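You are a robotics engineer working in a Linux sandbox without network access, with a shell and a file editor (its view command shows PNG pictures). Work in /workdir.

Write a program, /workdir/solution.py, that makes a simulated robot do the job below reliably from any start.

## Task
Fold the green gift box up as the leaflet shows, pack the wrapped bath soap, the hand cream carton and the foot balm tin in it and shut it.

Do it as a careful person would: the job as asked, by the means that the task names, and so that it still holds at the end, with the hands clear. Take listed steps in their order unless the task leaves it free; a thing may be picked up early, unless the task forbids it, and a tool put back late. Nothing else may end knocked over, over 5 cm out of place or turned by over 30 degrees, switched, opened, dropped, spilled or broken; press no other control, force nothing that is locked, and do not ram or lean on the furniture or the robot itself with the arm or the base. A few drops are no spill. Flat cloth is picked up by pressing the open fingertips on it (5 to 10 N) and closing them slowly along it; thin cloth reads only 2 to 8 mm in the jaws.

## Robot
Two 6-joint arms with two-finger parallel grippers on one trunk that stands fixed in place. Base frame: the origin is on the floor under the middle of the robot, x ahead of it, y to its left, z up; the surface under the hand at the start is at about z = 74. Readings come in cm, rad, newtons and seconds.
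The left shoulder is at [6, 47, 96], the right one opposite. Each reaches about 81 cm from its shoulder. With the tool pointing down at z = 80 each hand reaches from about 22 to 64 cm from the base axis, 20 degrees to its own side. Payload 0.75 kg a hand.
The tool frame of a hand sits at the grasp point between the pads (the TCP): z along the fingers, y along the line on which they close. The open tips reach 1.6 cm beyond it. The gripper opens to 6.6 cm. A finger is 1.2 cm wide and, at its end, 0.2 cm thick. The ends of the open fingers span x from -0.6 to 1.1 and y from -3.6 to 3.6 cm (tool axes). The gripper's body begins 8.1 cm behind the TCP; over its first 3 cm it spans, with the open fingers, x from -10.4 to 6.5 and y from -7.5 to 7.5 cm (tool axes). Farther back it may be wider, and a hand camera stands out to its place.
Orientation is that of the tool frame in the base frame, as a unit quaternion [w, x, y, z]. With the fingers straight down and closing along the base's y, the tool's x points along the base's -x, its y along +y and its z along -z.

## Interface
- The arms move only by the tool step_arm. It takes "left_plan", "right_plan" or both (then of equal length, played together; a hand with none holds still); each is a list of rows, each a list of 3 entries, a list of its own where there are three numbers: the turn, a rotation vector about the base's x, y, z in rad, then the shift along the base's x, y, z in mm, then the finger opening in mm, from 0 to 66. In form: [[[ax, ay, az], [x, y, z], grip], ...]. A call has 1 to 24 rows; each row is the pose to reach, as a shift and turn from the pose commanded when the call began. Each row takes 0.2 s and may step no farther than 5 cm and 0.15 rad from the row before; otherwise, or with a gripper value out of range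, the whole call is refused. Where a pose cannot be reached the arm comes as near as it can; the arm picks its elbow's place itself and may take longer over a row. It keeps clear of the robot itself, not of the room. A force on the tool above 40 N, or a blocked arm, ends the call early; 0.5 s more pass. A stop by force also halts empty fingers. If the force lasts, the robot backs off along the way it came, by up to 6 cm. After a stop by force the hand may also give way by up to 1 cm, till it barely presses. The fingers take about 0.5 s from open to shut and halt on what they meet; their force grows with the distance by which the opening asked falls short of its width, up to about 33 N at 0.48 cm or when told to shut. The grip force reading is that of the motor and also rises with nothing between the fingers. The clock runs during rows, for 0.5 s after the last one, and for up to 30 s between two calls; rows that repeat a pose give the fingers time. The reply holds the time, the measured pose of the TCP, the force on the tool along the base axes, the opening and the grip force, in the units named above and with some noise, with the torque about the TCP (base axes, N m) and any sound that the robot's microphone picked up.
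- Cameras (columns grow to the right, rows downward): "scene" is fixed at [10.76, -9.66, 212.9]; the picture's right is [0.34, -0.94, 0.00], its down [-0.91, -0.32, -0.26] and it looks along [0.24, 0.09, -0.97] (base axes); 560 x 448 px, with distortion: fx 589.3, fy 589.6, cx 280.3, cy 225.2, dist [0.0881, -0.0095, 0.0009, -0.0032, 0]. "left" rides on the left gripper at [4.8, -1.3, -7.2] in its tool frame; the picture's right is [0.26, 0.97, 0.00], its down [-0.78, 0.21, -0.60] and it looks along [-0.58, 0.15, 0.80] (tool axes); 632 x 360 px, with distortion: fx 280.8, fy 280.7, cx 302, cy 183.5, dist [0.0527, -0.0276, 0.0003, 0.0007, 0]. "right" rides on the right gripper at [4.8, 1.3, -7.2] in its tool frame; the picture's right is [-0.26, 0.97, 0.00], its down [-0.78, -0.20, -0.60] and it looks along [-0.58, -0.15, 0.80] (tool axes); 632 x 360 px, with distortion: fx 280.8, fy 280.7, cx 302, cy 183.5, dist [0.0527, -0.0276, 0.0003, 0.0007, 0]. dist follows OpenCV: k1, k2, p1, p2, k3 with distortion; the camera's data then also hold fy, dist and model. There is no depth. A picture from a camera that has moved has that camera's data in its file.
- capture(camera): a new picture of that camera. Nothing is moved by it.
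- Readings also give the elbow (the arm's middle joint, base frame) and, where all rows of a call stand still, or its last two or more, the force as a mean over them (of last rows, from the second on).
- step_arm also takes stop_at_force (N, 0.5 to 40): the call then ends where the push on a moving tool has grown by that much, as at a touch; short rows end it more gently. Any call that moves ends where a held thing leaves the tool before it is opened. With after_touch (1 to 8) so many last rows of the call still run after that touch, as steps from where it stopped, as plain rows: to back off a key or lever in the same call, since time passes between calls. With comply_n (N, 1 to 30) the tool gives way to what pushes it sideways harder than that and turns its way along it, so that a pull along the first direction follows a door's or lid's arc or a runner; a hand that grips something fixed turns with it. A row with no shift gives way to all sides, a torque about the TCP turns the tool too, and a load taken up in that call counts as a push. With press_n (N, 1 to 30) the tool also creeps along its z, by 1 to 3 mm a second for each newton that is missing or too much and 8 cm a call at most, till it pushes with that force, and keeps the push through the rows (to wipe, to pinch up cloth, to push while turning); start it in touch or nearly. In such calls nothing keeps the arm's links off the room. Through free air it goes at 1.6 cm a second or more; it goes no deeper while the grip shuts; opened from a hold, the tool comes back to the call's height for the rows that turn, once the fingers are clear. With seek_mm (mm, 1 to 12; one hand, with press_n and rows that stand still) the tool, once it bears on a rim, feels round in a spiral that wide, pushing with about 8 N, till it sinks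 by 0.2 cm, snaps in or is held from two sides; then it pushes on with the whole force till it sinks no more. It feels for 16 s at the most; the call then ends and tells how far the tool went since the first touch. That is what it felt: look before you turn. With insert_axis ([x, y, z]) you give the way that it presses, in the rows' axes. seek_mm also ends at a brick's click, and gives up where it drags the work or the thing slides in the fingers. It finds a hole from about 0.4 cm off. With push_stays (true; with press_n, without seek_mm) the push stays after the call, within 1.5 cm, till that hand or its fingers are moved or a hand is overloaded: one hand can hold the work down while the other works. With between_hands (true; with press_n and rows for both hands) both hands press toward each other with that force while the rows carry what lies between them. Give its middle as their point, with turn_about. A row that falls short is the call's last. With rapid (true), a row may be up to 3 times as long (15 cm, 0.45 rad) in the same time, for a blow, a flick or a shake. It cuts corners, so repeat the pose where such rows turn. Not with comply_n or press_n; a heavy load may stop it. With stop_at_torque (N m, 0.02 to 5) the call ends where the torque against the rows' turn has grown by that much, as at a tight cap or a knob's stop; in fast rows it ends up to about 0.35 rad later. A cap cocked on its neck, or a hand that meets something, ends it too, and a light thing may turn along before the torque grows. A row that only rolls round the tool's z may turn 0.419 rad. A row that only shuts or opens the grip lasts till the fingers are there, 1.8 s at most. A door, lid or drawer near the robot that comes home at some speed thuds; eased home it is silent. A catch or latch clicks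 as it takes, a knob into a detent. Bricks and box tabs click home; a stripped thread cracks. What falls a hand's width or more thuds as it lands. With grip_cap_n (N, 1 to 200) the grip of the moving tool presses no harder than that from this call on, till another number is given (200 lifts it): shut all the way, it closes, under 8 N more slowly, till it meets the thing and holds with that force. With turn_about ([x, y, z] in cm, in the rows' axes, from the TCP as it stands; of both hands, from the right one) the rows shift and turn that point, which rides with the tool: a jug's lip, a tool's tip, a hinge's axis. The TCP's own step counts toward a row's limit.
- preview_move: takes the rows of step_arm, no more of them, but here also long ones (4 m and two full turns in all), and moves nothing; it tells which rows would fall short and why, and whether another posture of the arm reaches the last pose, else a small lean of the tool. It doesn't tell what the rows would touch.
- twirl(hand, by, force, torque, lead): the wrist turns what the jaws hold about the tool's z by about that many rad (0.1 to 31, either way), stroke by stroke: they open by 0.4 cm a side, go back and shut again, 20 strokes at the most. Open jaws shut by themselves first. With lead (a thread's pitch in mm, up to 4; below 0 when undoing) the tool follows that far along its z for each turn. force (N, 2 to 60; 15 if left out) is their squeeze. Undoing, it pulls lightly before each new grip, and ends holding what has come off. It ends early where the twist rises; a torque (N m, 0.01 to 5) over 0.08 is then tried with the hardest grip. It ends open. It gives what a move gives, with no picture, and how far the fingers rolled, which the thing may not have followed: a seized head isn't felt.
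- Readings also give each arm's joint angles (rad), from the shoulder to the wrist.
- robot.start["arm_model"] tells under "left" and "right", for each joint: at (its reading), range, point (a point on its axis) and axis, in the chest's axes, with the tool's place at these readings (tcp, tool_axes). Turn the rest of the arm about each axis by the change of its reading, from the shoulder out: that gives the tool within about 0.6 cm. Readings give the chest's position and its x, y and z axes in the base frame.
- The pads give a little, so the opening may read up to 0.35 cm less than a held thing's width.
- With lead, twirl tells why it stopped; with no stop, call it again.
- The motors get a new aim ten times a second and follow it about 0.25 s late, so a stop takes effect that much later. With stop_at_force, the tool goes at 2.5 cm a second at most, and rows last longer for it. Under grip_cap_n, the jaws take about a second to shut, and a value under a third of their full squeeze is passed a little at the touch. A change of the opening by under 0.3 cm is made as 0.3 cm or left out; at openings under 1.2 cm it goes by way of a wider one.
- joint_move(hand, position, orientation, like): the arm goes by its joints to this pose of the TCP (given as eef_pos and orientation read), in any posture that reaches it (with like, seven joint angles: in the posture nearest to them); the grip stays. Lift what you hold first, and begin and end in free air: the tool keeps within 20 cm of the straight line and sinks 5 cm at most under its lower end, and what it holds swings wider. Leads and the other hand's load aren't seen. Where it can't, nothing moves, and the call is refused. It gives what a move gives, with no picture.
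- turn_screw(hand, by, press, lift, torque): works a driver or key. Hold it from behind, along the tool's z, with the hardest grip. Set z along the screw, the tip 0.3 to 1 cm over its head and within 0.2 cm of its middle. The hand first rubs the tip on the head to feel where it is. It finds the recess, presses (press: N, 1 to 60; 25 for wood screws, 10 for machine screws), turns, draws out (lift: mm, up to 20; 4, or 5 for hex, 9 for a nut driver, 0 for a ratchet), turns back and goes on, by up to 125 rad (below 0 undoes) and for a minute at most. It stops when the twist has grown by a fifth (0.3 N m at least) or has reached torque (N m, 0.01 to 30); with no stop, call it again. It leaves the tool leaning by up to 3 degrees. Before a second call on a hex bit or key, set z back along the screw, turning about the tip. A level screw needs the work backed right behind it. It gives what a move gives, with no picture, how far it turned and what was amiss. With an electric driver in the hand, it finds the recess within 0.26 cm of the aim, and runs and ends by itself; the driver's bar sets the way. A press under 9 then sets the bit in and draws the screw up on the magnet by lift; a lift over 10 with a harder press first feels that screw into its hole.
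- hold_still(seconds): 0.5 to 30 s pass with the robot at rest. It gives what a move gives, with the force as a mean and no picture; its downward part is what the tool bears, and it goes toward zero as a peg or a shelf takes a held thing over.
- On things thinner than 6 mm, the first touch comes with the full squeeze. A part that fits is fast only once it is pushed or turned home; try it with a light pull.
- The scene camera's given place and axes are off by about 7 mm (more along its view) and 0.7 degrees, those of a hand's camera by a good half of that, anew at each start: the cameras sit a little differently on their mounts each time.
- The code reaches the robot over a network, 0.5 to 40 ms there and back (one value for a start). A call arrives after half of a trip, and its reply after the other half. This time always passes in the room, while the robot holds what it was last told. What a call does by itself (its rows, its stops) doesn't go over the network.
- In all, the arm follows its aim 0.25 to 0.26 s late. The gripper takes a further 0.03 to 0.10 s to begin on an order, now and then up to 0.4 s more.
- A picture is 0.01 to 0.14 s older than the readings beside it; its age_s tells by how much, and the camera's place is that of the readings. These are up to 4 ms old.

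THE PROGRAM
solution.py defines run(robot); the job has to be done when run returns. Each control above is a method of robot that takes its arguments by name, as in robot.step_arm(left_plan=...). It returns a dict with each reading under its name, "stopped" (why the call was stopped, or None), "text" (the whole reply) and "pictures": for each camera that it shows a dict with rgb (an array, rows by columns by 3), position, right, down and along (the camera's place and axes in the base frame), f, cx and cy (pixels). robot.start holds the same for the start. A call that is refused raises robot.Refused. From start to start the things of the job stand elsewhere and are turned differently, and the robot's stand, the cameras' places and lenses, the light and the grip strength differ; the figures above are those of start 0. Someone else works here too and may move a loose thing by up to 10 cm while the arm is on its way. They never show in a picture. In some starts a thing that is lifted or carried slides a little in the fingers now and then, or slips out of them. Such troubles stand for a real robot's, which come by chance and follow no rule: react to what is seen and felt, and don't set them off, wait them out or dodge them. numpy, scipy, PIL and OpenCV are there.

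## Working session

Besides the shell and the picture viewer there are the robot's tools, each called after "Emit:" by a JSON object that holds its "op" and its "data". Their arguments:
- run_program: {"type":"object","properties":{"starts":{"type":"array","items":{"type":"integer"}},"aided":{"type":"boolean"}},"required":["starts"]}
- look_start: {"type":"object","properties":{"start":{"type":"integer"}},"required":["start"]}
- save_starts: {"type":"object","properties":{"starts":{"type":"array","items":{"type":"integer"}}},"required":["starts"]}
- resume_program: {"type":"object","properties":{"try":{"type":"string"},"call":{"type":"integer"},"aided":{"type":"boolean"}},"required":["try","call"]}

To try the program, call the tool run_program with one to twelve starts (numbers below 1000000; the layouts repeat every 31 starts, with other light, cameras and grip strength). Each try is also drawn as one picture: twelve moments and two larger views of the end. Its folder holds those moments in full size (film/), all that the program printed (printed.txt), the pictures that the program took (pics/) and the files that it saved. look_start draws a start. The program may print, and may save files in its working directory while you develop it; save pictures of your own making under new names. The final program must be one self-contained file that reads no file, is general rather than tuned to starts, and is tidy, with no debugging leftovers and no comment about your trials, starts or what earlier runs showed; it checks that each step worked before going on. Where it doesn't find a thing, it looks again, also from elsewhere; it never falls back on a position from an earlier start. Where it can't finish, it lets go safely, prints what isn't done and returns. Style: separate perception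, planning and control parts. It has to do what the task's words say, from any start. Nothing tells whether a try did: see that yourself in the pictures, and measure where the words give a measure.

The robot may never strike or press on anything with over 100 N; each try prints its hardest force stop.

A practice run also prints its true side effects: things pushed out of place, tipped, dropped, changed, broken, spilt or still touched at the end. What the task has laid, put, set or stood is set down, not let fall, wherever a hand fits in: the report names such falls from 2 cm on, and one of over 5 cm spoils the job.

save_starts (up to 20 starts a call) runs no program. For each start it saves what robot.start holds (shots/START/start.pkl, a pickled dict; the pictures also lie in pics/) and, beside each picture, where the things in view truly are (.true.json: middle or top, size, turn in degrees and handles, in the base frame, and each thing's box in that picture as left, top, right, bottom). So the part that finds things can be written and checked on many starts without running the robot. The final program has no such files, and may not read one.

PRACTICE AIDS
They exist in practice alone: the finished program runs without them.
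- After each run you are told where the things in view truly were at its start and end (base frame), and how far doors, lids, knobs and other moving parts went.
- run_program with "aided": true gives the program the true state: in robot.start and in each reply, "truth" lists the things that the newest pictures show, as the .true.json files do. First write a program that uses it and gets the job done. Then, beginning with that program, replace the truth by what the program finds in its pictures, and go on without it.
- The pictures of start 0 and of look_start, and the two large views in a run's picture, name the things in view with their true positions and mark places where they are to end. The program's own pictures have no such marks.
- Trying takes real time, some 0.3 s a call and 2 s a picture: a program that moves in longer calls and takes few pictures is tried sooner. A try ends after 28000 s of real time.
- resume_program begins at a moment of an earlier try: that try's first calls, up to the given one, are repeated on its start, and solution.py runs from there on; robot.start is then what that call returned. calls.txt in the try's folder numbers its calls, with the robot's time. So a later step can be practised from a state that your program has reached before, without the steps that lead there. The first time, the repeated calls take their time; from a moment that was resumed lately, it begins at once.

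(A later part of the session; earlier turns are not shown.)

```bash
cd /workdir && cat src/f_skills.py && sed -n '/^class LidLift/,/^class Carry/p' src/d_plan.py && sed -n '/^class Way/,/^class Bend/p' src/d_plan.py
```

```text
# ---------------------------------------------------------------- skills

class Worker:
    """Looking, getting about, and moving the box and the goods."""

    def __init__(self, robot):
        self.hands, self.eyes, self.room = Hands(robot), Eyes(robot.start['pictures']), Room()
        self.held, self.loose, self.packed = None, {}, set()

    @property
    def box(self):
        return self.room.box

    def view(self, camera, picture=None):
        picture = picture or self.hands.capture(camera)
        if camera == 'scene':
            view = self.eyes.scene_view(picture)
        else:
            arm = self.hands[camera]
            arm.correct(arm.offsets, np.zeros(6))
            view = self.eyes.hand_view(camera, picture, arm.q + arm.offsets, arm.gap)
        if self.room.leaflet:
            view.hide(self.room.leaflet)
        return view

    def look(self, *hands, hinges=None, drift=0.8):
        """Find the box and some of its hinges anew; returns how far it was from where it was thought."""
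        views, before = [self.view(camera) for camera in ('scene', *hands)], self.box
        self.loose.update(hinges or {})
        box, wrong = track_box(views, before, hinges or {}, drift)
        if wrong > 0.05:
            found = search_box(views[:1], box, before.pose[2] + np.arange(-45, 46, 5))
            start = found if track_box(views, found, hinges or {}, 2)[1] < wrong else before
            box, wrong = track_box(views, start, hinges or {}, 2 if start is found else drift)
        if wrong > 0.25:
            raise Setback('the box does not look as it should')
        self.room.box = box
        for hand, view in zip(hands, views[1:]):
            self.hands[hand].trim_by(view.error)
        return norm(box.at(0, 10) - before.at(0, 10)) + 0.15 * abs(box.pose[2] - before.pose[2])

    def spot_goods(self, views, names, near=None):
        """Note where these goods are seen, anywhere or near a point; returns the names of those that are not."""
        def allowed(point):
            return (self.room.table.inside(point) > -6 and self.room.leaflet.distance(point) > 0
                    and (norm(point - MIDDLE) < 60 if near is None else norm(point - near) < 14))

        for view in views:
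            view.hide(Outsides(self.box, view.position, *PANELS), view.green > 0.05)
        missing = []
        for name in names:
            good = next(filter(None, (find_good(view, name, allowed) for view in views)), None)
            if good:
                self.room.goods[name] = good
            else:
                missing.append(name)
        return missing

    def seek_goods(self, names):
        """Look for goods with the scene camera, and if need be from several places with the hands."""
        missing = self.spot_goods([self.view('scene')], names)
        for hand, x, y in (('right', 38, -28), ('right', 26, -24), ('right', 52, -24), ('right', 40, -6),
                           ('right', 36, -44), ('left', 36, 6), ('left', 36, 26)):
            if not missing:
                return
            self.travel(hand, lookouts(self.room, hand, np.array([x, y, TABLE]))[0])
            missing = self.spot_goods([self.view(hand), self.view('scene')], missing)
        if missing:
            raise Trouble(f'the {missing[0]} is nowhere to be seen')

    def travel(self, hand, way, load=None, hold=1):
        """Go through free air to a waypoint, sending the other hand off if it is in the way."""
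        other = self.hands[OTHER[hand]]
        route, spare = self.room.route(hand, self.hands[hand].goal, way, other.balls(), load)
        if spare < -0.5 and not other.goal.force.any() and way is not PARKING[hand] and not self.parked(other.hand):
            self.park(other.hand)
            route, spare = self.room.route(hand, self.hands[hand].goal, way, other.balls(), load)
        if spare < -2.5:
            raise Setback(f'the {hand} hand has no clear way')
        self.hands.go(hand, *route, speed=4.5, turn_rate=0.135, by_joints=True, hold=hold)
        self.hands.take_bearings(hand)

    def parked(self, hand):
        return norm(self.hands[hand].goal.p - PARKING[hand].p) < 4

    def unpin(self, hand):
        if self.hands[hand].goal.force.any():
            self.hands.lift_off(hand, 9 * UP)

    def park(self, *hands):
        for hand in hands:
            self.unpin(hand)
            if not self.parked(hand):
                self.travel(hand, PARKING[hand])

    def choose(self, plans, beside=None):
        plan = self.room.best(plans, beside)
        if plan is None:
            raise Cramped('no hand can get at the box there')
        return plan

    def approach(self, plan, hover, hinges=None):
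        """Go to `hover(plan)` and look, till the box is where the plan has it; returns the plan as it then is."""
        for _ in range(3):
            self.travel(plan.hand, hover(plan))
            moved = self.look(plan.hand, hinges=hinges)
            plan = plan.again(self.box)
            if moved < 2:
                return plan
            if self.room.rate(plan) < 0:
                break
        raise Setback('the box has been moved')

    def pin(self, plan, spots):
        """Have the other hand hold the box down, clear of a plan's hand."""
        hand = OTHER[plan.hand]
        arm = self.hands[hand]
        if arm.goal.force.any() and apart(plan.balls(), arm.balls()).min() > 3:
            return
        self.unpin(hand)
        pins = [pin for spot in spots for pin in Pin.options(self.box, hand, spot)]
        pin = self.choose([pin for pin in pins if self.room.rate(pin) > 0 and pin.spares_box()], plan)
        pin = self.approach(pin, lambda pin: pin.keys[0])
        tip = self.hands.touch(hand, pin.way)
        if abs(tip[2] - pin.way.p[2]) > 0.8:
            raise Setback('the finger did not come down on the box')
        self.hands.go(hand, Way(tip, force=-22 * UP, point=TIPS))

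    def make_ready(self, works):
        """Bring the box to where the first of the works can be done, and the goods out of its way."""
        room = self.room
        for _ in range(8):
            ease = room.rate_work(works[0], self.box.pose[None])[0] * room.roomy(self.box.pose)
            if ease > room.ENOUGH:
                break
            targets = room.stations(works, max(self.box.angles['left side'], self.box.angles['right side']) > 70)
            if not targets or ease > max(0, room.rate_work(works[0], targets[0][None])[0] - 0.5):
                break
            self.park(*HANDS)
            self.move_box(*room.first_haul(targets))
        plans = [self.choose(kind.options(self.box, *given)) for kind, *given in works[0]]
        if not self.clear_goods([plan.balls() for plan in plans]):
            raise Cramped('the goods cannot be put out of the way')

    def move_box(self, plan, poses):
        hand, sweep = plan.hand, [self.box.moved(pose) for pose in poses[::2]]
        if not self.clear_goods([balls for box in sweep for balls in ((box.cloud()[::2], 1.), plan.again(box).balls())]):
            return self.room.cramped.append(poses[-1])
        plan = self.approach(plan, lambda plan: plan.keys[0])
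        poses = np.linspace(self.box.pose, poses[-1], 7)
        if isinstance(plan, Drag):
            tip = self.hands.touch(hand, plan.way)
            shift = np.r_[poses[-1, :2] - poses[0, :2], 0]
            self.hands.go(hand, Way(tip, force=-10 * UP, point=TIPS),
                          Way(tip + shift, force=4 * unit(shift) - 10 * UP, point=TIPS), speed=1.2)
            self.hands.lift_off(hand, 8 * UP)
        else:
            self.pinch(hand, plan.way)
            ways = [plan.again(self.box.moved(pose)).way._replace(gap=0) for pose in poses]
            self.hands.go(hand, *[way.shifted(0.3 * UP) for way in ways], ways[-1], speed=1.5, turn_rate=0.06)
            self.hands.go(hand, Way(gap=30), ways[-1].shifted(8 * UP)._replace(gap=30))
        self.room.box = self.box.moved(poses[-1])
        self.look(hand, drift=2)

    def pinch(self, hand, way, force=200):
        """Come down over an edge of card and shut the fingers on it."""
        self.hands.go(hand, way.shifted(-3.5 * way.R[:, 2]), way, speed=2)
        self.hands.settle(hand)
        self.hands.go(hand, Way(gap=0), hold=2 if force > 30 else 5, grip_cap_n=force)
        if not 1.2 < self.hands[hand].gap < 6:
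            raise Setback('the fingers did not take the card')

    def clear_goods(self, keep_off):
        """Put aside the goods that lie too near some sets of balls; returns whether there was room for that."""
        names = [name for name in GOOD_SIZES if name not in self.packed]
        if names:
            self.spot_goods([self.view('scene')], names)
        for name in names:
            if name not in self.room.goods:
                self.seek_goods([name])
            good = self.room.goods[name]
            if min(clear_of(balls, good.cloud()).min() for balls in keep_off) < 2:
                self.park('left')
                places = self.room.waiting_places(good, keep_off)
                if not places:
                    return False
                self.move_good(name, lambda: places)
        return True

    def move_good(self, name, targets, into_box=False):
        """Bring a good to one of `targets()` and see that it is there."""
        for _ in range(6):
            plan = self.take(name, targets, into_box)
            if plan and self.put(plan, targets if into_box else None):
                return
        raise Trouble(f'the {name} could not be moved')

    def take(self, name, targets, into_box):
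        """Pick a good up; returns the plan for the rest, or None if that is to be tried again."""
        if name not in self.room.goods:
            self.seek_goods([name])
        good = self.room.goods[name]
        plan = self.room.transfer(good, targets(), into_box)
        if plan is None:
            places = self.room.waiting_places(good, [])
            if into_box and self.room.transfer(good, places):
                self.move_good(name, lambda: places)
            else:
                self.pull_nearer(good)
            return None
        hand, arm = plan.hand, self.hands[plan.hand]
        self.travel(hand, plan.lookout)
        del self.room.goods[name]
        if self.spot_goods([self.view(hand)], [name], good.origin):
            return None
        seen = plan.again(self.room.goods[name], plan.target)
        if norm(seen.good.origin - good.origin) > 2.5 or abs(seen.good.pose[2] - plan.good.pose[2]) > 15:
            return None
        plan = seen
        self.hands.go(hand, plan.pick.shifted(3 * UP))
        self.hands.settle(hand)
        self.hands.go(hand, plan.pick, speed=1)
        if arm.at(TIPS)[2] < plan.pick.p[2] + 0.8:
            self.hands.go(hand, Way(gap=10 * good.width - 14), hold=5, grip_cap_n=15)
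        if not self.grips(hand):
            self.hands.go(hand, plan.pick, plan.lookout)
            return None
        self.held = plan
        del self.room.goods[name]
        self.hands.go(hand, plan.pick.shifted(8.5 * UP)._replace(gap=None), hold=0)
        return plan

    def grips(self, hand):
        arm = self.hands[hand]
        return arm.squeeze > 4 and arm.gap > arm.goal.gap + 2

    def put(self, plan, targets):
        """Set the held good down; returns whether it is then seen in its place."""
        hand, name = plan.hand, plan.good.name
        gap = self.hands[hand].goal.gap
        if self.grips(hand):
            self.travel(hand, plan.entry.shifted(8.5 * UP)._replace(gap=gap), plan.load)
        if targets and self.grips(hand):
            self.look(hand)
            plan = plan.again(plan.good, targets()[0])
            self.hands.go(hand, plan.entry.shifted(7 * UP)._replace(gap=gap))
            self.hands.settle(hand)
            self.hands.go(hand, plan.entry.shifted(3.2 * UP)._replace(gap=gap))
        if not self.grips(hand):
            self.held = None
            self.hands.go(hand, Way(self.hands[hand].goal.p + 3 * UP, gap=plan.place.gap))
            return False
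        self.hands.settle(hand)
        self.set_down(hand, plan.entry, plan.place)
        self.hands.go(hand, plan.place.shifted(7 * UP), plan.review.shifted(0.05 * plan.style[2] * UP))
        if self.spot_goods([self.view(hand)], [name], plan.target.origin):
            self.park(hand)
            self.seek_goods([name])
        return norm(self.room.goods[name].origin - plan.target.origin) < (2.3 if targets else 3)

    def set_down(self, hand, entry, way):
        shut = way._replace(gap=None)
        self.hands.go(hand, entry.shifted(UP)._replace(gap=None), speed=1.5)
        self.hands.go(hand, shut.shifted(0.8 * UP), shut, shut._replace(force=-4 * UP), speed=0.5)
        self.hands.go(hand, Way(self.hands[hand].pose()[0], gap=way.gap, force=ZERO), hold=2)
        self.held = None

    def pull_nearer(self, good):
        """Slide a good that no hand can take, with the shut fingers on its top."""
        hand, start, end = self.room.pull(good)
        self.travel(hand, start.shifted(8 * UP)._replace(gap=66), hold=3)
        self.spot_goods([self.view(hand)], [good.name], good.origin)
        moved = self.room.goods.pop(good.name).origin - good.origin
        if norm(moved) < 2.5:
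            self.hands.go(hand, Way(gap=0), hold=3)
            tip, shift = self.hands.touch(hand, start.shifted(moved)), end.p - start.p
            self.hands.go(hand, Way(tip + shift, force=3 * unit(shift) - 6 * UP, point=TIPS), speed=1)
            self.hands.lift_off(hand, 8 * UP)
        self.park(hand)

    def recover(self):
        """After a setback: put down what is held, let go and draw both hands back."""
        if self.held:
            hand, arm = self.held.hand, self.hands[self.held.hand]
            if self.grips(hand):
                self.travel(hand, self.held.pick.shifted(8.5 * UP)._replace(gap=arm.goal.gap), self.held.load)
                self.set_down(hand, self.held.pick, self.held.pick)
            self.held = None
        for hand in HANDS:
            arm = self.hands[hand]
            if not self.parked(hand):
                gap = min(arm.gap + 20, 66) if arm.gap > 1 else 0
                self.hands.go(hand, Way(arm.pose()[0], gap=gap, force=ZERO), grip_cap_n=200)
                back = arm.goal.shifted(3 * UP - 5 * arm.goal.R[:, 2])
                if self.room.ease(hand, back.p, back.R, back.gap) > -1:
                    self.hands.go(hand, back, speed=2, hold=0)
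        self.park(*HANDS)


class LidLift(Plan):
    """Lifts the lid by its flap with the left hand, pulling it straight so that the back wall's crease bends."""
    STYLES = ((1, -1), (-45, -30))
    TOP = 62

    def lay_out(self, sign, steepest):
        self.sign, self.steepest, self.flap = sign, steepest, max(self.box.angles['lid flap'], 60)
        self.rest = max(self.box.angles['back wall'] + 0.75 * self.box.angles['lid'], 0)
        self.liking = -0.05 * (steepest + 45)
        return 'left', [self.way(0, 30).shifted(6 * UP)] + [self.way(a, 30) for a in (0, self.TOP / 2, self.TOP)]

    def way(self, angle, gap, pull=0.):
        box = self.box.folded({'back wall': angle, 'lid': min(0.3 * angle, 8), 'lid flap': self.flap})
        back = box.R[:, 1]
        R = tool_axes(lean(-back, max(90 - self.flap - angle, self.steepest)), self.sign * back)
        return Way(box.on('lid flap', (0, 32.3, 0)), R, gap, box.frames['lid'][0] @ (0, pull, 0.3 * pull), TIPS)


class LidPush(Plan):
    """Pushes the lid from behind with the left hand."""
    STYLES = ((1, -1),)

    def lay_out(self, sign):
        self.sign, self.back = sign, self.box.R[:, 1]
        under = self.way(9, 12, 13, 2.6, 55)
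        return 'left', [under.shifted(13 * self.back + 12 * UP), under.shifted(6.5 * self.back + 3.5 * UP), under,
                        self.way(96, 15, 4.3, 0.2, 52), self.straddle(54), self.straddle(85)]

    def axes(self, tilt):
        return tool_axes(lean(-self.back, tilt), self.sign * self.back)

    def way(self, wall, lid, up, behind, tilt):
        """The shut fingers `up` cm from the lid's crease and `behind` its outside."""
        box = self.box.folded({'back wall': wall, 'lid': lid})
        return Way(box.on('lid', (0, 13.96 + up, -behind)) + 0.2 * UP, self.axes(tilt), 0, None, TIPS)

    def straddle(self, lid, forward=0., down=0.):
        """One finger on the lid and the other behind the back wall."""
        tip = self.way(90, lid, 4.3, CARD / 2, 0).p
        tilt = np.clip(34 + (70 - lid) * 0.55, 22, 50)
        gap = min((8.85 - self.box.to_local(tip)[1]) / cos(tilt) * 10, 66)
        return Way(tip, self.axes(tilt), gap, -forward * self.back - down * UP, fingertip(-self.sign, gap))


class Tuck(Plan):
    """Steadies the front wall, then guides the lid's flap in, with the right hand's shut fingers."""
    STYLES = ((1, -1),)

    def lay_out(self, sign):
        self.back = self.box.R[:, 1]
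        self.R = tool_axes(lean(self.back, 45), sign * self.back)
        return 'right', [self.way(-10, 12), self.way(-8.6, 5.7), self.way(-12, 7), self.way(-5.5, 5.7)]

    def way(self, y, z):
        return Way(self.box.at(0, y, z), self.R, 0, None, TIPS)

    def on_flap(self, lid, flap, before=0., push=0.):
        """The fingertips on the outside of the flap, by its free edge."""
        box = self.box.folded({'back wall': 89, 'lid': lid, 'lid flap': flap})
        return Way(box.on('lid flap', (0, 34.5, -CARD / 2 - before)), self.R, 0, push * self.back, TIPS)


class Carry(Plan):
class Way(namedtuple('Way', 'p R gap force point', defaults=(None, None, None, None, ZERO))):
    """A waypoint: `point` (tool axes) is at p, the tool is turned to R and pushes with `force`.

    What is None stays as it was.
    """

    def tcp(self):
        return self.p - self.R @ self.point

    def shifted(self, by):
        return self._replace(p=self.p + by)


class Leg:
    """The way from one waypoint to the next: straight for its point, or straight in the joints."""

    def __init__(self, hand, start, way, by_joints):
        self.hand, self.start, self.by_joints = hand, start, by_joints
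        self.origin = start.p + start.R @ way.point
        self.end = Way(*(old if new is None else new for old, new in zip(start._replace(p=self.origin), way[:4])),
                       way.point)
        self.twist = to_rotvec(self.end.R @ start.R.T)
        self.joints = [inverse(hand, w.tcp(), w.R) for w in (start, self.end)]

    def at(self, share):
        if self.by_joints:
            p, R = forward(self.hand, self.joints[0] * (1 - share) + self.joints[1] * share)
        else:
            R = from_rotvec(self.twist * share) @ self.start.R
            p = self.origin * (1 - share) + self.end.p * share - R @ self.end.point
        return Way(p, R, self.end.gap, self.start.force * (1 - share) + self.end.force * share)

    def rows(self, speed, turn_rate, force_rate):
        ways = [self.at(share) for share in np.linspace(0, 1, 7 if self.by_joints else 2)]
        most = max(max(norm(b.p - a.p) / speed, norm(to_rotvec(b.R @ a.R.T)) / turn_rate,
                       norm(b.force - a.force) / force_rate) for a, b in zip(ways, ways[1:]))
        return max(1, int(np.ceil(most * (len(ways) - 1) - 1e-6)))


def stacked(ways):
    """The places and axes of the tool at some waypoints, and their widest opening."""
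    return np.array([w.tcp() for w in ways]), np.array([w.R for w in ways]), max(w.gap for w in ways)


def placed(points, poses):
    """Points near the origin, turned and shifted by each of the poses."""
    shifts = np.pad(poses[:, None, :2], ((0, 0), (0, 0), (0, 1)))
    return points @ np.swapaxes(turn(UP, poses[:, 2]), 1, 2) + shifts


def apart(balls, others):
    """The gap between two sets of balls."""
    (a, a_radii), (b, b_radii) = balls, others
    return (norm(a[..., None, :] - b.reshape(-1, 3)) - a_radii[:, None] - np.resize(b_radii, b.size // 3)).min((-1, -2))


def wrist_ease(q):
    """How far the wrist keeps from going straight, where it would flip, between a row of joint angles; in cm."""
    bends = q[..., 4, None] * np.stack([np.cos(q[..., 3]), np.sin(q[..., 3])], -1)
    least = norm(np.linspace(bends[..., :-1, :], bends[..., 1:, :], 12)).min((0, -1))
    return np.where(np.abs(np.diff(q, axis=-2)).max((-1, -2)) < 3, 25 * (least - JOINT_LOW[4]), -9)


def clear_of(balls, cloud):
    return (cKDTree(cloud).query(balls[0])[0] - balls[1]).min(-1)


class Plan:
    """One style of doing a piece of work on the box: the hand and its key waypoints.

    `lifted` are points to which it lifts card, and PUSH is how hard it presses down.
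    """
    STYLES, PUSH = (), 8

    def __init__(self, box, *style):
        self.box, self.style, self.liking, self.trust, self.lifted = box, style, 0., 1., box.origin[None]
        self.hand, self.keys = self.lay_out(*style)

    @classmethod
    def options(cls, box, *given):
        return [cls(box, *given, *style) for style in itertools.product(*cls.STYLES)]

    def again(self, box):
        return type(self)(box, *self.style)

    def balls(self):
        return arm_balls(self.hand, *stacked(self.keys))

    def spares_box(self):
        """Whether the hand's body keeps off the table and the box."""
        middles, radii = self.balls()
        body = (middles[:, 6:], radii[6:])
        return clear_of(body, self.box.cloud()).min() > 0.3 and (body[0][..., 2] - body[1]).min() > TABLE + 0.5


class Bend(Plan):
```

```bash
cd /workdir && cat src/e_control.py; sed -n '/^def find_lid/,/^class /p' src/c_see.py; sed -n '/^PANELS/,/^class Box/p' src/b_model.py; ls runs | tail -14
```

```text
# ---------------------------------------------------------------- control

FRICTION = np.radians([0.2, 0.72, 0.35, 0.05, 0.1, 0.15])
STIFFNESS = np.array([90, 286, 215, 60, 90, 15.])


class Arm:
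    """One arm: its readings, its known errors and what it was last told.

    `goal` is where the tool is meant to be and how hard it pushes there.  `command` is the
    pose that the robot is asked for to that end, with sag, friction and push allowed for.
    """

    def __init__(self, hand, reading):
        self.hand = hand
        self.offsets, self.trim, self.lag, self.heading = np.zeros((4, 6))
        self.read(reading)
        self.goal = Way(*self.pose(), 66, ZERO)
        position, axes = camera_pose(reading['pictures'][hand])
        self.from_camera = (self.goal.p - position) @ axes, axes.T @ self.goal.R
        self.command = forward(hand, self.q + SAG)

    def read(self, reading):
        R = Rotation.from_quat(np.roll(reading[f'{self.hand}_orientation'], -1)).as_matrix()
        self.q = inverse(self.hand, np.array(reading[f'{self.hand}_eef_pos']), R)
        self.gap, self.squeeze = 10 * reading[f'{self.hand}_finger_gap'], reading[f'{self.hand}_grasp_force']

    def read_picture(self, picture):
        position, axes = camera_pose(picture)
        self.q = inverse(self.hand, position + axes @ self.from_camera[0], axes @ self.from_camera[1])

    def pose(self):
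        return forward(self.hand, self.q + self.offsets + self.trim)

    def at(self, point):
        p, R = self.pose()
        return p + R @ point

    def balls(self):
        return arm_balls(self.hand, *self.pose(), self.gap)

    def correct(self, offsets, trim):
        """Take on new errors without moving."""
        q = inverse(self.hand, self.goal.p, self.goal.R) + offsets + trim - self.offsets - self.trim
        self.goal = Way(*forward(self.hand, q), self.goal.gap, self.goal.force)
        self.offsets, self.trim = offsets, trim

    def trim_by(self, error):
        """Allow for a small shift and turn of the tool that its camera has shown."""
        J, scale = jacobian(self.hand, self.q) / doubt(0.05, 0.1)[:, None], np.radians(1.5)
        trim = np.linalg.solve(J.T @ J + np.eye(6) / scale ** 2, J.T @ (error / doubt(0.05, 0.1)))
        self.correct(self.offsets, self.trim + trim)

    def wound(self, way):
        """The joint angles for a waypoint, and how far the push winds the soft joints up."""
        q = inverse(self.hand, way.p, way.R)
        if not way.force.any():
            return q, np.zeros(6)
        return q, way.force @ jacobian(self.hand, q, TIPS)[:3] / 100 / STIFFNESS

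    def commands(self, rows):
        before, poses = sum(self.wound(self.goal)), []
        for row in rows:
            q, wind = self.wound(row)
            if norm(forward(self.hand, q)[0] - row.p) > 0.5 or np.abs(q + wind - before).max() > 1:
                raise Setback(f'the {self.hand} hand cannot reach {row.p.round(1)}')
            moving = np.clip(self.heading + (q + wind - before) / 0.002, -1, 1)
            self.heading = np.where(np.abs(wind) > 0.7 * FRICTION, np.sign(wind), moving)
            before = q + wind
            asked = before - self.offsets - self.trim + SAG + self.lag + FRICTION * self.heading
            poses.append(forward(self.hand, np.minimum(asked, JOINT_HIGH - 0.005)))
        return poses


class Hands:
    """Drives both arms along waypoints."""

    def __init__(self, robot):
        self.robot, self.clicks = robot, 0
        self.arms = {hand: Arm(hand, robot.start) for hand in HANDS}

    def __getitem__(self, hand):
        return self.arms[hand]

    def call(self, tool, **arguments):
        try:
            reply = getattr(self.robot, tool)(**arguments)
        except self.robot.Refused as refusal:
            raise Setback(f'{tool} was refused: {refusal}') from refusal
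        for arm in self.arms.values():
            arm.read(reply)
        self.clicks += ' '.join(re.findall('heard:.*', reply['text'])).count('click')
        return reply

    def capture(self, camera):
        picture = self.robot.capture(camera=camera)['pictures'][camera]
        if camera in HANDS:
            self[camera].read_picture(picture)
        return picture

    def wait(self, seconds):
        self.call('hold_still', seconds=seconds)

    def follow(self, plans, speed=3., turn_rate=0.12, force_rate=5., hold=1, by_joints=False, **options):
        """Play a list of waypoints for each hand in `plans`, at so many cm, rad and N a row."""
        rows, last = {hand: [] for hand in plans}, {hand: self[hand].goal for hand in plans}
        for ways in zip(*plans.values()):
            legs = {hand: Leg(hand, last[hand], way, by_joints) for hand, way in zip(plans, ways)}
            count = max(leg.rows(speed, turn_rate, force_rate) for leg in legs.values())
            for hand, leg in legs.items():
                rows[hand] += [leg.at((i + 1) / count) for i in range(count)]
                last[hand] = rows[hand][-1]
        queue = {}
        for hand in plans:
            rows[hand] += [last[hand]] * hold
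            if by_joints:
                self[hand].lag = np.zeros(6)
            queue[hand] = list(zip(rows[hand], self[hand].commands(rows[hand])))
        self.play(queue, options)

    def play(self, queue, options):
        """Send rows until all are done.  A card that slips from the fingers only interrupts them."""
        slips = 0
        while any(queue.values()):
            self.shorten_steps(queue)
            plans = {f'{hand}_plan': [[to_rotvec(R @ self[hand].command[1].T).tolist(),
                                       (10 * (p - self[hand].command[0])).tolist(),
                                       float(np.clip(row.gap, 0, 66))] for row, (p, R) in rows[:24]]
                     for hand, rows in queue.items()}
            reply = self.call('step_arm', **plans, **options)
            stop = re.search(r'in row (\d+)', reply['stopped'] or '')
            short = re.search(r'out of reach.*?row (\d+)', reply['text'])
            done = int(stop.group(1)) - 1 if stop else int(short.group(1)) if short else 24
            for hand, rows in queue.items():
                if done:
                    self[hand].goal, self[hand].command = rows[:done][-1]
                del rows[:done]
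            if reply['stopped']:
                slips, left = slips + 1, max(map(len, queue.values()))
                slipped = 'held thing left' in reply['text'] and slips < 7
                for hand, arm in self.arms.items():
                    if not slipped:
                        arm.goal, arm.lag = Way(*arm.pose(), arm.goal.gap, ZERO), np.zeros(6)
                    elif hand not in queue and arm.goal.force.any():
                        queue[hand] = [(arm.goal, arm.command)] * left
                    arm.command = forward(hand, arm.q + SAG)
                if not slipped:
                    raise Setback(f'a move was stopped: {reply["stopped"]}')
            elif short:
                raise Setback('a pose was out of reach')

    def shorten_steps(self, queue):
        """Halve steps that are longer than a row may be."""
        i = 0
        while i < max(map(len, queue.values())):
            steps = {hand: (rows[i - 1][1] if i else self[hand].command, rows[i][1]) for hand, rows in queue.items()}
            if all(norm(b[0] - a[0]) < 4.9 and norm(to_rotvec(b[1] @ a[1].T)) < 0.147 for a, b in steps.values()):
                i += 1
                continue
            for hand, (a, b) in steps.items():
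                halfway = ((a[0] + b[0]) / 2, from_rotvec(to_rotvec(b[1] @ a[1].T) / 2) @ a[1])
                queue[hand].insert(i, (queue[hand][i][0], halfway))

    def go(self, hand, *ways, **options):
        self.follow({hand: ways}, **options)

    def take_bearings(self, hand):
        """In free air, see that the arm is about at its goal; if not, reckon its command anew."""
        arm = self[hand]
        if norm(arm.pose()[0] - arm.goal.p) > 1.2:
            arm.command = forward(hand, arm.q + SAG + arm.lag + FRICTION * arm.heading)
            self.go(hand, Way())

    def settle(self, hand):
        """In free air, take out what the arm falls short of its goal."""
        arm = self[hand]
        for _ in range(3):
            if norm(arm.pose()[0] - arm.goal.p) < 0.12:
                return
            short = inverse(hand, arm.goal.p, arm.goal.R) - arm.offsets - arm.trim - arm.q
            arm.lag = np.clip(arm.lag + short, -0.03, 0.03)
            arm.heading = np.where(np.abs(short) > 0.0015, np.sign(short), arm.heading)
            self.go(hand, Way())

    def touch(self, hand, way, **options):
        """Come down lightly on what is expected at a waypoint; returns where it was met."""
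        self.go(hand, way.shifted(1.2 * UP)._replace(force=ZERO), **options)
        self.settle(hand)
        self.go(hand, way, way._replace(force=-6 * UP), speed=0.6)
        return self[hand].at(way.point)

    def lift_off(self, hand, by, gap=None):
        """Stop pushing and draw back."""
        self.go(hand, Way(gap=gap, force=ZERO), Way(self[hand].pose()[0] + by), force_rate=8, hold=0)


def find_lid(view, box):
    """The angle of the half-shut lid, from the front, where its bent flap is lit and the inside dark; or None."""
    view.hide(Outsides(box, view.position, 'front wall', 'wall top'))
    green = (view.green > 0.05) & (view.free > 0)
    lit = green & (view.light > max(0.5 * np.percentile(np.r_[view.light[green], 0], 90), 80))
    match = Match(view, (2. * lit - 1, view.free), box, 200)
    covers = {angle: Outsides(box.folded({'lid': angle}), view.position, 'lid', 'lid flap') for angle in range(44, 76)}
    angle = min(covers, key=lambda angle: match.cost(covers[angle]))
    return angle if wrong_share([match], covers[angle]) < 0.35 else None


def find_mount(hand, pictures, gap):
    """How a hand camera really sits, from the edges of the fingers in its pictures."""
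    inner, inner_root = np.array([-0.14, -0.05, 1.61]), np.array([-1.38, 0.29, -1.9])
    outer, outer_root = np.array([0.81, 0.23, 1.61]), np.array([1.44, 1.45, -1.4])
    edges = [(inner, inner_root, np.linspace(0.06, 0.95, 10)), (outer, outer_root, np.linspace(0.06, 0.8, 10)),
             (inner, np.array([0.81, -0.04, 1.61]), np.linspace(0.25, 0.75, 4))]
    middle = (inner + inner_root + outer + outer_root) / 4
    spots, ahead, within = np.moveaxis(np.array([
        (np.array([a + (b - a) * t, a + (b - a) * (t + 0.01), middle]) + Y * gap / 20) * (1, side, 1)
        for side in (1, -1) for a, b, shares in edges for t in shares]), 1, 0)
    views = [View(picture, np.ones(3), *MOUNTS[hand]) for picture in pictures]
    lights, view, sigma = [gaussian_filter(v.light / 3, 0.6) for v in views], views[0], doubt(0.35, 0.23)
    for reach in (28, 20, 10, 5, 3, 3):
        pixels = view.project(spots)
        normals = (view.project(ahead) - pixels)[:, ::-1] * (1, -1)
        normals *= (np.sign(((pixels - view.project(within)) * normals).sum(1)) / norm(normals))[:, None]
        steps = np.arange(-reach, reach + 0.01, 0.5)
        lines = pixels[:, None] + steps[:, None] * normals[:, None]
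        found = []
        for light in lights:
            level = map_coordinates(light, [lines[..., 1], lines[..., 0]], order=1, mode='nearest')
            rise = level[:, 2:] - level[:, :-2]
            peak = (rise / (level[:, 1:-1] + 20)).argmax(1)[:, None]
            weight = np.maximum(rise, 0) ** 2 * (np.abs(np.arange(rise.shape[1]) - peak) < 4) + 1e-9
            found.append((weight @ steps[1:-1] / weight.sum(1), np.take_along_axis(rise, peak, 1)[:, 0] > 4))

        def misfit(error):
            shift = ((view.project(spots, error) - pixels) * normals).sum(1)
            return np.concatenate([(shift - edge) * clear * 2 for edge, clear in found] + [error / sigma])

        view.error = least_squares(misfit, view.error, loss='soft_l1', f_scale=2, x_scale=sigma).x
    return view.camera()


def sight_tool(view, R, blank):
    """The tool's pose in the flat blank's axes as one picture gives it, with a weight matrix."""
    view.doubt = doubt(1.5, 5)
    match = Match(view, view.card_evidence(), blank, 80)
    _, information = align([match], lambda x: blank, [], [], (14, 14, 10, 10, 6, 6, 3, 3, 2, 1, 1, 0.7))
    if wrong_share([match], blank) > 0.03:
        return None
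    spread = np.linalg.inv(information) + np.diag(doubt(0.12, 0.25) ** 2)
    return (blank.to_local(view.pivot + view.error[:3]), blank.R.T @ from_rotvec(view.error[3:]) @ R,
            np.linalg.cholesky(np.linalg.inv(spread)).T)


def solve_offsets(sightings, blank):
    """The joints' zero errors and the blank's pose that agree best with all sightings."""
    sigma = np.r_[1.5, 1.5, 1., np.tile(np.radians([4, 2.3, 2.3, 6, 3, 6]), 2)]

    def split(x):
        return Placed(*(blank.pose + x[:3])), {'left': x[3:9], 'right': x[9:]}

    def misfit(x):
        place, offsets = split(x)
        errors = [x / sigma]
        for hand, q, (p_seen, R_seen, weight) in sightings:
            p, R = forward(hand, q + offsets[hand])
            errors.append(weight @ np.r_[p - place.to_base(p_seen), to_rotvec(R @ (place.R @ R_seen).T)])
        return np.concatenate(errors)

    place, offsets = split(least_squares(misfit, np.zeros(15), loss='soft_l1', f_scale=1.5, x_scale=sigma).x)
    return blank.moved(place.pose), offsets


def blobs(mask, closing):
    """The outlines of a mask's patches, the largest first."""
    mask = cv2.morphologyEx(mask.astype(np.uint8), cv2.MORPH_CLOSE, np.ones((closing, closing), np.uint8))
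    return sorted(cv2.findContours(mask, cv2.RETR_EXTERNAL, cv2.CHAIN_APPROX_NONE)[0], key=cv2.contourArea)[::-1]


def filled(view, outline):
    return cv2.fillConvexPoly(np.zeros(view.light.shape, np.float32), cv2.convexHull(outline), 1)


class Tabletop:
PANELS = cut_blank()
RIMS = cut_rims(PANELS)


class Placed:
    """Something that stands on the table at x, y, turned by yaw."""

    def __init__(self, x, y, yaw):
        self.pose = np.array([x, y, yaw], float)
        self.origin, self.R = np.array([x, y, TABLE]), turn(UP, yaw)

    def to_base(self, points):
        return self.origin + np.asarray(points, float) @ self.R.T

    def to_local(self, points):
        return (points - self.origin) @ self.R

    def at(self, x, y, z=0.):
        return self.to_base([x, y, z])


class Box(Placed):
109_start361
109_start362
109_start365
109_start366
110_start356
111_start356
112_start356
113_start357
114_start357
115_start356
116_start358
117_start357
118_start356
119_start355
```

```bash
cd /workdir && for r in 117_start357 118_start356 119_start355; do echo == $r; cat runs/$r/printed.txt | cut -c1-220; ls runs/$r runs/$r/pics | head -40 | tr '\n' ' '; done; cat dev/v2.py; sed -n '/^def cut_blank/,/^def cut_rims/p' src/b_model.py
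```

```text
== 117_start357
  plan Tuck (1,) 5.0 
  #683 approach r [36.9  2.3 -8.7] e[0.1 0.8 0. ] bw=12/21 l=9/-1 trim[-0.2  0.4  0.2]0.7 w0.000
  plan LidPush (1,) 5.0 
  #690 approach l [36.9  2.4 -8.4] e[0.1 0.8 0.4] bw=17/21 l=6/-1 trim[-0.  -0.   0.2]0.4 w0.000
  #698 swing_lid r [36.9  2.4 -7.8] e[0.1 0.9 0.9]  trim[-0.   0.1 -0.1]0.2 w0.040
[90, 58, 70] [36.8  1.5 -8.8] r [-8.9 11.6] [-9.1 11.4] [-3.  1.] l [7.7 5.8] [-1.  5.]
[90, 61, 129] [36.7  1.5 -8.6] r [-5.7  9.4] [-5.8  9.4] [-6.  1.] l [7.7 5.6] [2. 6.]
[90, 76, 126] [36.8  1.5 -8.7] r [-6.9  5.6] [-6.8  6.3] [-3.  0.] l [7.6 5.2] [10. 24.]
[90, 92, 88] [36.6  1.5 -8.5] r [-11.4   7.5] [-11.5   7.5] [ 2. -3.] l [7.6 4.5] [ 5. 15.]
  #712 check_shut r [36.6  1.8 -7.8] e[0.1 0.9 0.7] l=90/91 trim[-0.   0.1  0.4]0.4 w0.001
  #718 check_shut r [36.6  1.7 -7.8] e[0.1 0.8 0.8] l=93/93 trim[-0.   0.1  0.5]0.4 w0.002
travel err [0.5 0.5 0.6] [-0.1  0.1 -0.2]
#719 [29s] bw=88 fw=90 iw=92 lbe=90 lfe=90 llw=90 ls=90 l=93 lf=87 rbe=90 rfe=90 rlw=90 rs=90 wt=87
runs/117_start357: calls.txt film film.png log.txt log2.pkl marks.pkl pics printed.txt solution.py  runs/117_start357/pics: 736_scene.json 736_scene.png 738_scene.json 738_scene.png 739_right.json 739_right.png 745_scene.json 745_scene.png 746_left.json 746_left.png 752_right.json 752_right.png 753_scene.json 753_scene.png 754_right.json 754_right.png 756_scene.json 756_scene.png 759_scene.json 759_scene.png 761_scene.json 761_scene.png 763_scene.json 763_scene.png 767_scene.json 767_scene.png 768_right.json 768_right.png == 118_start356
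  plan Tuck (1,) 5.0 
  #609 approach r [35.6  2.4 -5.6] e[ 0.  -0.6 -1.2] bw=13/21 l=8/-1 trim[-0.2 -0.3 -0. ]0.6 w0.004
  plan LidPush (1,) 5.0 
  #618 approach l [35.6  2.4 -5.4] e[-0.1 -0.7 -1.1] bw=18/21 l=3/-1 trim[0.  0.  0.2]0.6 w0.000
  #626 swing_lid r [35.6  2.5 -5.5] e[-0.  -0.6 -1.1]  trim[-0.  -0.4  0.3]1.5 w0.044
[90, 58, 72] [35.6  3.1 -4.2] r [-8.7 12.2] [-8.6 12.5] [-3.  2.] l [7.8 5.8] [1. 6.]
[90, 61, 132] [35.6  3.1 -4.1] r [-5.3 10.4] [-5.4 10.4] [-6.  3.] l [7.9 5.8] [2. 5.]
[91, 79, 124] [35.6  3.  -4.3] r [-6.7  5.8] [-6.8  6.3] [-1. -1.] l [7.8 5.3] [12. 23.]
[91, 85, 114] [35.6  2.8 -4.3] r [-11.3   7.5] [-11.5   7.5] [ 4. -3.] l [7.6 5.1] [ 8. 21.]
  #641 check_shut r [35.6  1.8 -4.9] e[ 0.1  0.1 -0.9] l=90/48 trim[-0.2  0.5 -0.2]1.5 w0.225
  #647 check_shut r [35.2  3.8 -0.2] e[-0.3  2.2  3.9] l=23/48 trim[-0.1  1.6 -0.7]2.2 w0.226
SETBACK the lid has sprung open
travel err [0.4 0.5 0.6] [-0.1  0.1 -0.2]
#647 [34s] bw=50 fw=90 iw=95 lbe=89 lfe=90 llw=91 ls=89 l=48 lf=78 rbe=88 rfe=90 rlw=91 rs=89 wt=84
runs/118_start356: calls.txt film film.png log.txt log2.pkl marks.pkl pics printed.txt solution.py  runs/118_start356/pics: 661_scene.json 661_scene.png 663_scene.json 663_scene.png 664_right.json 664_right.png 672_scene.json 672_scene.png 673_left.json 673_left.png 679_right.json 679_right.png 680_scene.json 680_scene.png 681_right.json 681_right.png 683_scene.json 683_scene.png 687_scene.json 687_scene.png 689_scene.json 689_scene.png 691_scene.json 691_scene.png 695_scene.json 695_scene.png 696_right.json 696_right.png == 119_start355
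  plan Tuck (1,) 5.0 
  #565 approach r [36.4 -0.3 -9.3] e[ 0.3 -0.2 -0.8] bw=17/22 l=5/-1 trim[-0.1  0.3  0.1]0.2 w0.000
  plan LidPush (1,) 5.0 
  #574 approach l [36.4 -0.3 -9.1] e[ 0.3 -0.2 -0.5] bw=21/22 l=2/-1 trim[ 0.1 -0.1  0.2]0.3 w0.000
  #582 swing_lid r [36.3 -0.5 -8.5] e[ 0.4 -0.3 -0.5]  trim[0.  0.1 0.1]0.2 w0.036
[90, 51, 71] [35.9 -0.2 -7.9] r [-7.9 14. ] [-7.7 14.3] [-4.  0.] l [8.1 6. ] [0. 7.]
[90, 52, 127] [35.9 -0.2 -8. ] r [-4.8 11.9] [-4.8 11.8] [-6.  1.] l [8.1 6. ] [2. 9.]
[91, 78, 124] [35.9 -0.3 -8.1] r [-6.9  5.9] [-6.8  6.3] [-2. -1.] l [7.8 5.5] [12. 26.]
[91, 85, 114] [35.9 -0.4 -8. ] r [-11.5   7.5] [-11.5   7.5] [ 2. -2.] l [7.7 5.2] [10. 24.]
  #597 check_shut r [36.3 -0.5 -8.5] e[ 0.7  1.2 -0.6] l=92/47 trim[0. 0. 0.]0.0 w0.253
SETBACK the box does not look as it should
travel err [0.4 0.5 0.5] [-0.1  0.1 -0.2]
#597 [29s] bw=50 fw=90 iw=92 lbe=89 lfe=90 llw=92 ls=89 l=47 lf=77 rbe=88 rfe=90 rlw=93 rs=89 wt=87
runs/119_start355: calls.txt film film.png log.txt log2.pkl marks.pkl pics printed.txt solution.py  runs/119_start355/pics: 615_scene.json 615_scene.png 617_scene.json 617_scene.png 618_right.json 618_right.png 626_scene.json 626_scene.png 627_left.json 627_left.png 633_right.json 633_right.png 634_scene.json 634_scene.png 635_right.json 635_right.png 637_scene.json 637_scene.png 641_scene.json 641_scene.png 643_scene.json 643_scene.png 645_scene.json 645_scene.png 649_scene.json 649_scene.png 650_right.json 650_right.png import sys,pickle,glob,cv2,numpy as np; sys.path.insert(0,'/workdir/dev')
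from view import montage,bright
def load(run):
    r=str(run).split('_'); d=[x for x in sorted(glob.glob(f'/workdir/runs/{int(r[0]):03d}_*')) if len(r)<2 or x.endswith('start'+r[1])][0]
    L=pickle.load(open(d+'/log2.pkl','rb'))
    for e in L: e['pic']['rgb']=cv2.imdecode(e['pic']['rgb'],1)
    return L
if __name__=='__main__':
    L=load(sys.argv[1]); sel=eval(sys.argv[2]); cols=int(sys.argv[3]) if len(sys.argv)>3 else 3; sc=float(sys.argv[4]) if len(sys.argv)>4 else 0.7
    ims=[]
    for e in L:
        if e['n'] not in sel: continue
        im=e['pic']['rgb'][:,:,::-1]
        if e['cam']!='scene': im=im[::-1,::-1]
        else: im=im[60:420]
        im=bright(im.copy()); cv2.putText(im,f"#{e['n']} {e['cam']} {e['tag']}",(4,18),0,0.6,(0,255,255),2); ims.append(im)
    montage(ims,cols,sc)
def cut_blank():
    """The panels of the flat blank, each with its crease and its anticlockwise outline."""
    def band(x0, y0, x1, y1):
        return [(x0, y0), (x1, y1), (-x1, y1), (-x0, y0)]

    ear = [(10, 8.32), (14.75, 8.32), (14.75, 12.4), (13.75, 14.2), (10, 14.2)]
    wing = [(9.15, 14.5), (11, 15.3), (12, 16.6), (13.55, 19.5), (13.55, 28.1), (9.15, 29.7)]
    side = [(9.65, -8.32), (14.95, -8.32), (14.95, 8.32), (9.65, 8.32)]
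    panels = {
        'floor': (None, (0, 0), (0, 0), band(9.65, -8.65, 9.65, 8.65)),
        'front wall': ('floor', (0, -8.65), (0, -1), band(9.65, -13.96, 9.65, -8.65)),
        'wall top': ('front wall', (0, -13.96), (0, -1), band(9.2, -14.63, 9.2, -13.96)),
        'inner wall': ('wall top', (0, -14.63), (0, -1), band(8.75, -19.7, 9.15, -14.63)),
        'back wall': ('floor', (0, 8.65), (0, 1), band(9.65, 8.65, 9.65, 13.96)),
        'lid': ('back wall', (0, 13.96), (0, 1), band(9.15, 13.96, 9.15, 30.28)),
        'lid flap': ('lid', (0, 30.28), (0, 1), band(8.6, 30.28, 7.35, 34.87))}
    for name, sx in (('left', -1), ('right', 1)):
        def mirrored(points, sy=1):
            return [(sx * x, sy * y) for x, y in points][::sx * sy]
        panels[f'{name} side'] = ('floor', (sx * 9.65, 0), (sx, 0), mirrored(side))
        panels[f'{name} lid wing'] = ('lid', (sx * 9.15, 23.8), (sx, 0), mirrored(wing))
        for end, sy in (('front', -1), ('back', 1)):
            panels[f'{name} {end} ear'] = (f'{name} side', (sx * 12.3, sy * 8.32), (0, sy),
                                           mirrored(ear, sy))
    return {name: Panel(parent, np.r_[crease, 0.], np.r_[outward, 0.], np.pad(outline, ((0, 0), (0, 1))))
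            for name, (parent, crease, outward, outline) in panels.items()}


def cut_rims(panels):
```

```bash
cd /workdir && sed -n '/^def wrong_share/,/^def find_lid/p' src/c_see.py; sed -n '/^class Match/,/^def wrong_share/p' src/c_see.py | head -120
```

```text
def wrong_share(matches, thing):
    """The share of the thing's area on which drawings and pictures disagree; 1 if it is hardly seen."""
    areas = [(m.weight * (m.seen > 0)).sum() for m in matches]
    shares = [(np.abs(m.residual(thing, m.sight(thing))) > 1.2).sum() / area
              for m, area in zip(matches, areas) if area > 40]
    return np.mean(shares) if shares else 1.


def align(matches, build, spread, lever, blurs):
    """Fit the numbers x of a thing `build(x)`, and the views' errors, to the pictures.

    x starts from zero with standard deviations `spread`; a unit of x moves the thing's
    edges by about `lever` cm.  Returns x and the information matrix of the whole fit.
    """
    count = len(spread)
    sigma = np.concatenate([spread] + [np.maximum(m.view.doubt, 1e-7) for m in matches])
    x = np.concatenate([np.zeros(count)] + [m.view.error for m in matches])
    for blur in blurs:
        information, pull = np.diag(sigma ** -2.), -x / sigma ** 2 * (sigma > 1e-6)
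        thing = build(x[:count])
        for i, match in enumerate(matches):
            own = np.arange(6) + count + 6 * i
            columns = [k for k in [*range(count), *own] if sigma[k] > 1e-6]
            sight, step = match.sight(thing), 0.6 * max(blur, 1) * match.range / match.view.focus[0]
            levers = np.r_[lever, np.tile([1, 1, 1] + [match.range] * 3, len(matches))]

            def residual(k=0, by=0.):
                z = x + by * (np.arange(len(x)) == k)
                return match.residual(build(z[:count]) if by and k < count else thing, sight, z[own], blur)

            J = np.array([(residual(k, step / levers[k]) - residual(k, -step / levers[k])) * levers[k] / 2 / step
                          for k in columns], float)
            information[np.ix_(columns, columns)] += 0.15 * J @ J.T
            pull[columns] -= 0.15 * J @ residual()
        x = x + np.linalg.solve(information, pull)
        for i, match in enumerate(matches):
            match.view.error = x[count + 6 * i:count + 6 * i + 6]
    return x[:count], information


def fit_pose(matches, thing, cm, deg, blurs):
    x, _ = align(matches, lambda x: thing.moved(thing.pose + x), [cm, cm, deg], [1, 1, 0.2], blurs)
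    return thing.moved(thing.pose + x)


def search_box(views, box, yaws):
    """The place and turn, anywhere on the table, at which the box best covers the green."""
    xs, ys = np.arange(-20., 100), np.arange(-80., 100)
    grid = np.stack(np.meshgrid(xs, ys, [TABLE]), -1)[:, :, 0]
    plans = [cv2.remap(np.multiply(*view.card_evidence()).astype(np.float32),
                       view.project(grid).astype(np.float32), None, cv2.INTER_LINEAR) for view in views]
    best = []
    for yaw in yaws:
        cover = 0
        for view, plan in zip(views, plans):
            stamp = np.zeros((101, 101), np.float32)
            for solid in box.moved((*box.pose[:2], yaw)).solids():
                shadow = view.on_level(view.project(solid.reshape(-1, 3)))[:, :2] - box.pose[:2] + 50
                cv2.fillConvexPoly(stamp, cv2.convexHull(np.round(shadow * 8).astype(np.int32)), 1, shift=3)
            cover = cover + cv2.filter2D(plan, -1, stamp, borderType=cv2.BORDER_CONSTANT)
        _, score, _, (column, row) = cv2.minMaxLoc(cover)
        best.append((score, xs[column], ys[row], yaw))
    return box.moved(max(best)[1:])


def track_box(views, box, hinges, drift):
    """Refit the box after it may have drifted; `hinges` gives the range each named one may be in.

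    The first view is the scene camera's.  Also returns the share of the green that does not fit.
    """
    for view in views:
        view.error = np.zeros(6)
    matches = [Match(view, view.card_evidence(), box, 40) for view in views]
    box = fit_pose(matches[:1], box, drift, 3 * drift, (6, 3, 3, 2) if drift > 1 else (3, 2))
    names = list(hinges)

    def cost(box):
        return sum(match.cost(box) for match in matches)

    if any(PANELS[name].parent in names for name in names) and len(names) < 4:
        coarse = [np.arange(*hinges[name], 3. + 6 * len(names)) for name in names]
        box = min([box] + [box.folded(dict(zip(names, angles))) for angles in itertools.product(*coarse)], key=cost)
    for name in names * min(len(names), 2):
        box = min([box.folded({name: angle}) for angle in np.arange(*hinges[name], 3.)], key=cost)

    def build(x):
        return Box(*(box.pose + x[:3]), {**box.angles, **{n: box.angles[n] + d for n, d in zip(names, x[3:])}})

    x, _ = align(matches, build, [0.5, 0.5, 1.5] + [6] * len(names), [1, 1, 0.2] + [0.1] * len(names),
                 (4, 3, 2, 2, 1, 1, 0.7))
    return build(x), wrong_share(matches, build(x))


def find_lid(view, box):
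class Match:
    """Compares drawings of one thing with the evidence in one view."""

    def __init__(self, view, evidence, thing, border):
        self.view = view
        points = np.vstack([solid.reshape(-1, 3) for solid in thing.solids()])
        spots, size = view.project(points), np.array(view.light.shape[::-1])
        x0, y0 = np.clip(spots.min(0) - border, 0, size - 8).astype(int)
        x1, y1 = np.clip(spots.max(0) + border, (x0 + 8, y0 + 8), size).astype(int)
        self.window = (x0, y0, x1, y1)
        self.seen, self.weight = (layer[y0:y1, x0:x1].astype(np.float32) for layer in evidence)
        self.range = np.percentile(norm(points - view.position), 20)

    def sight(self, thing):
        return thing.rims_in_sight(self.view.camera()[0]) if isinstance(thing, Box) else None

    def residual(self, thing, sight, error=None, blur=0.7):
        rims = NO_RIMS if sight is None else thing.rims()[sight]
        drawn = cv2.GaussianBlur(self.view.draw(thing.solids(), rims, error, self.window), (0, 0), 0.7)
        misfit = (drawn - self.seen) * self.weight
        if blur >= 2:
            misfit = cv2.resize(misfit, None, fx=1 / blur, fy=1 / blur, interpolation=cv2.INTER_AREA)
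        return cv2.GaussianBlur(misfit, (0, 0), 1.2 if blur >= 2 else blur).ravel()

    def cost(self, thing):
        """The misfit, as an area at the thing's distance."""
        return float(np.square(self.residual(thing, self.sight(thing)) * self.range / self.view.focus[0]).sum())


def wrong_share(matches, thing):
```

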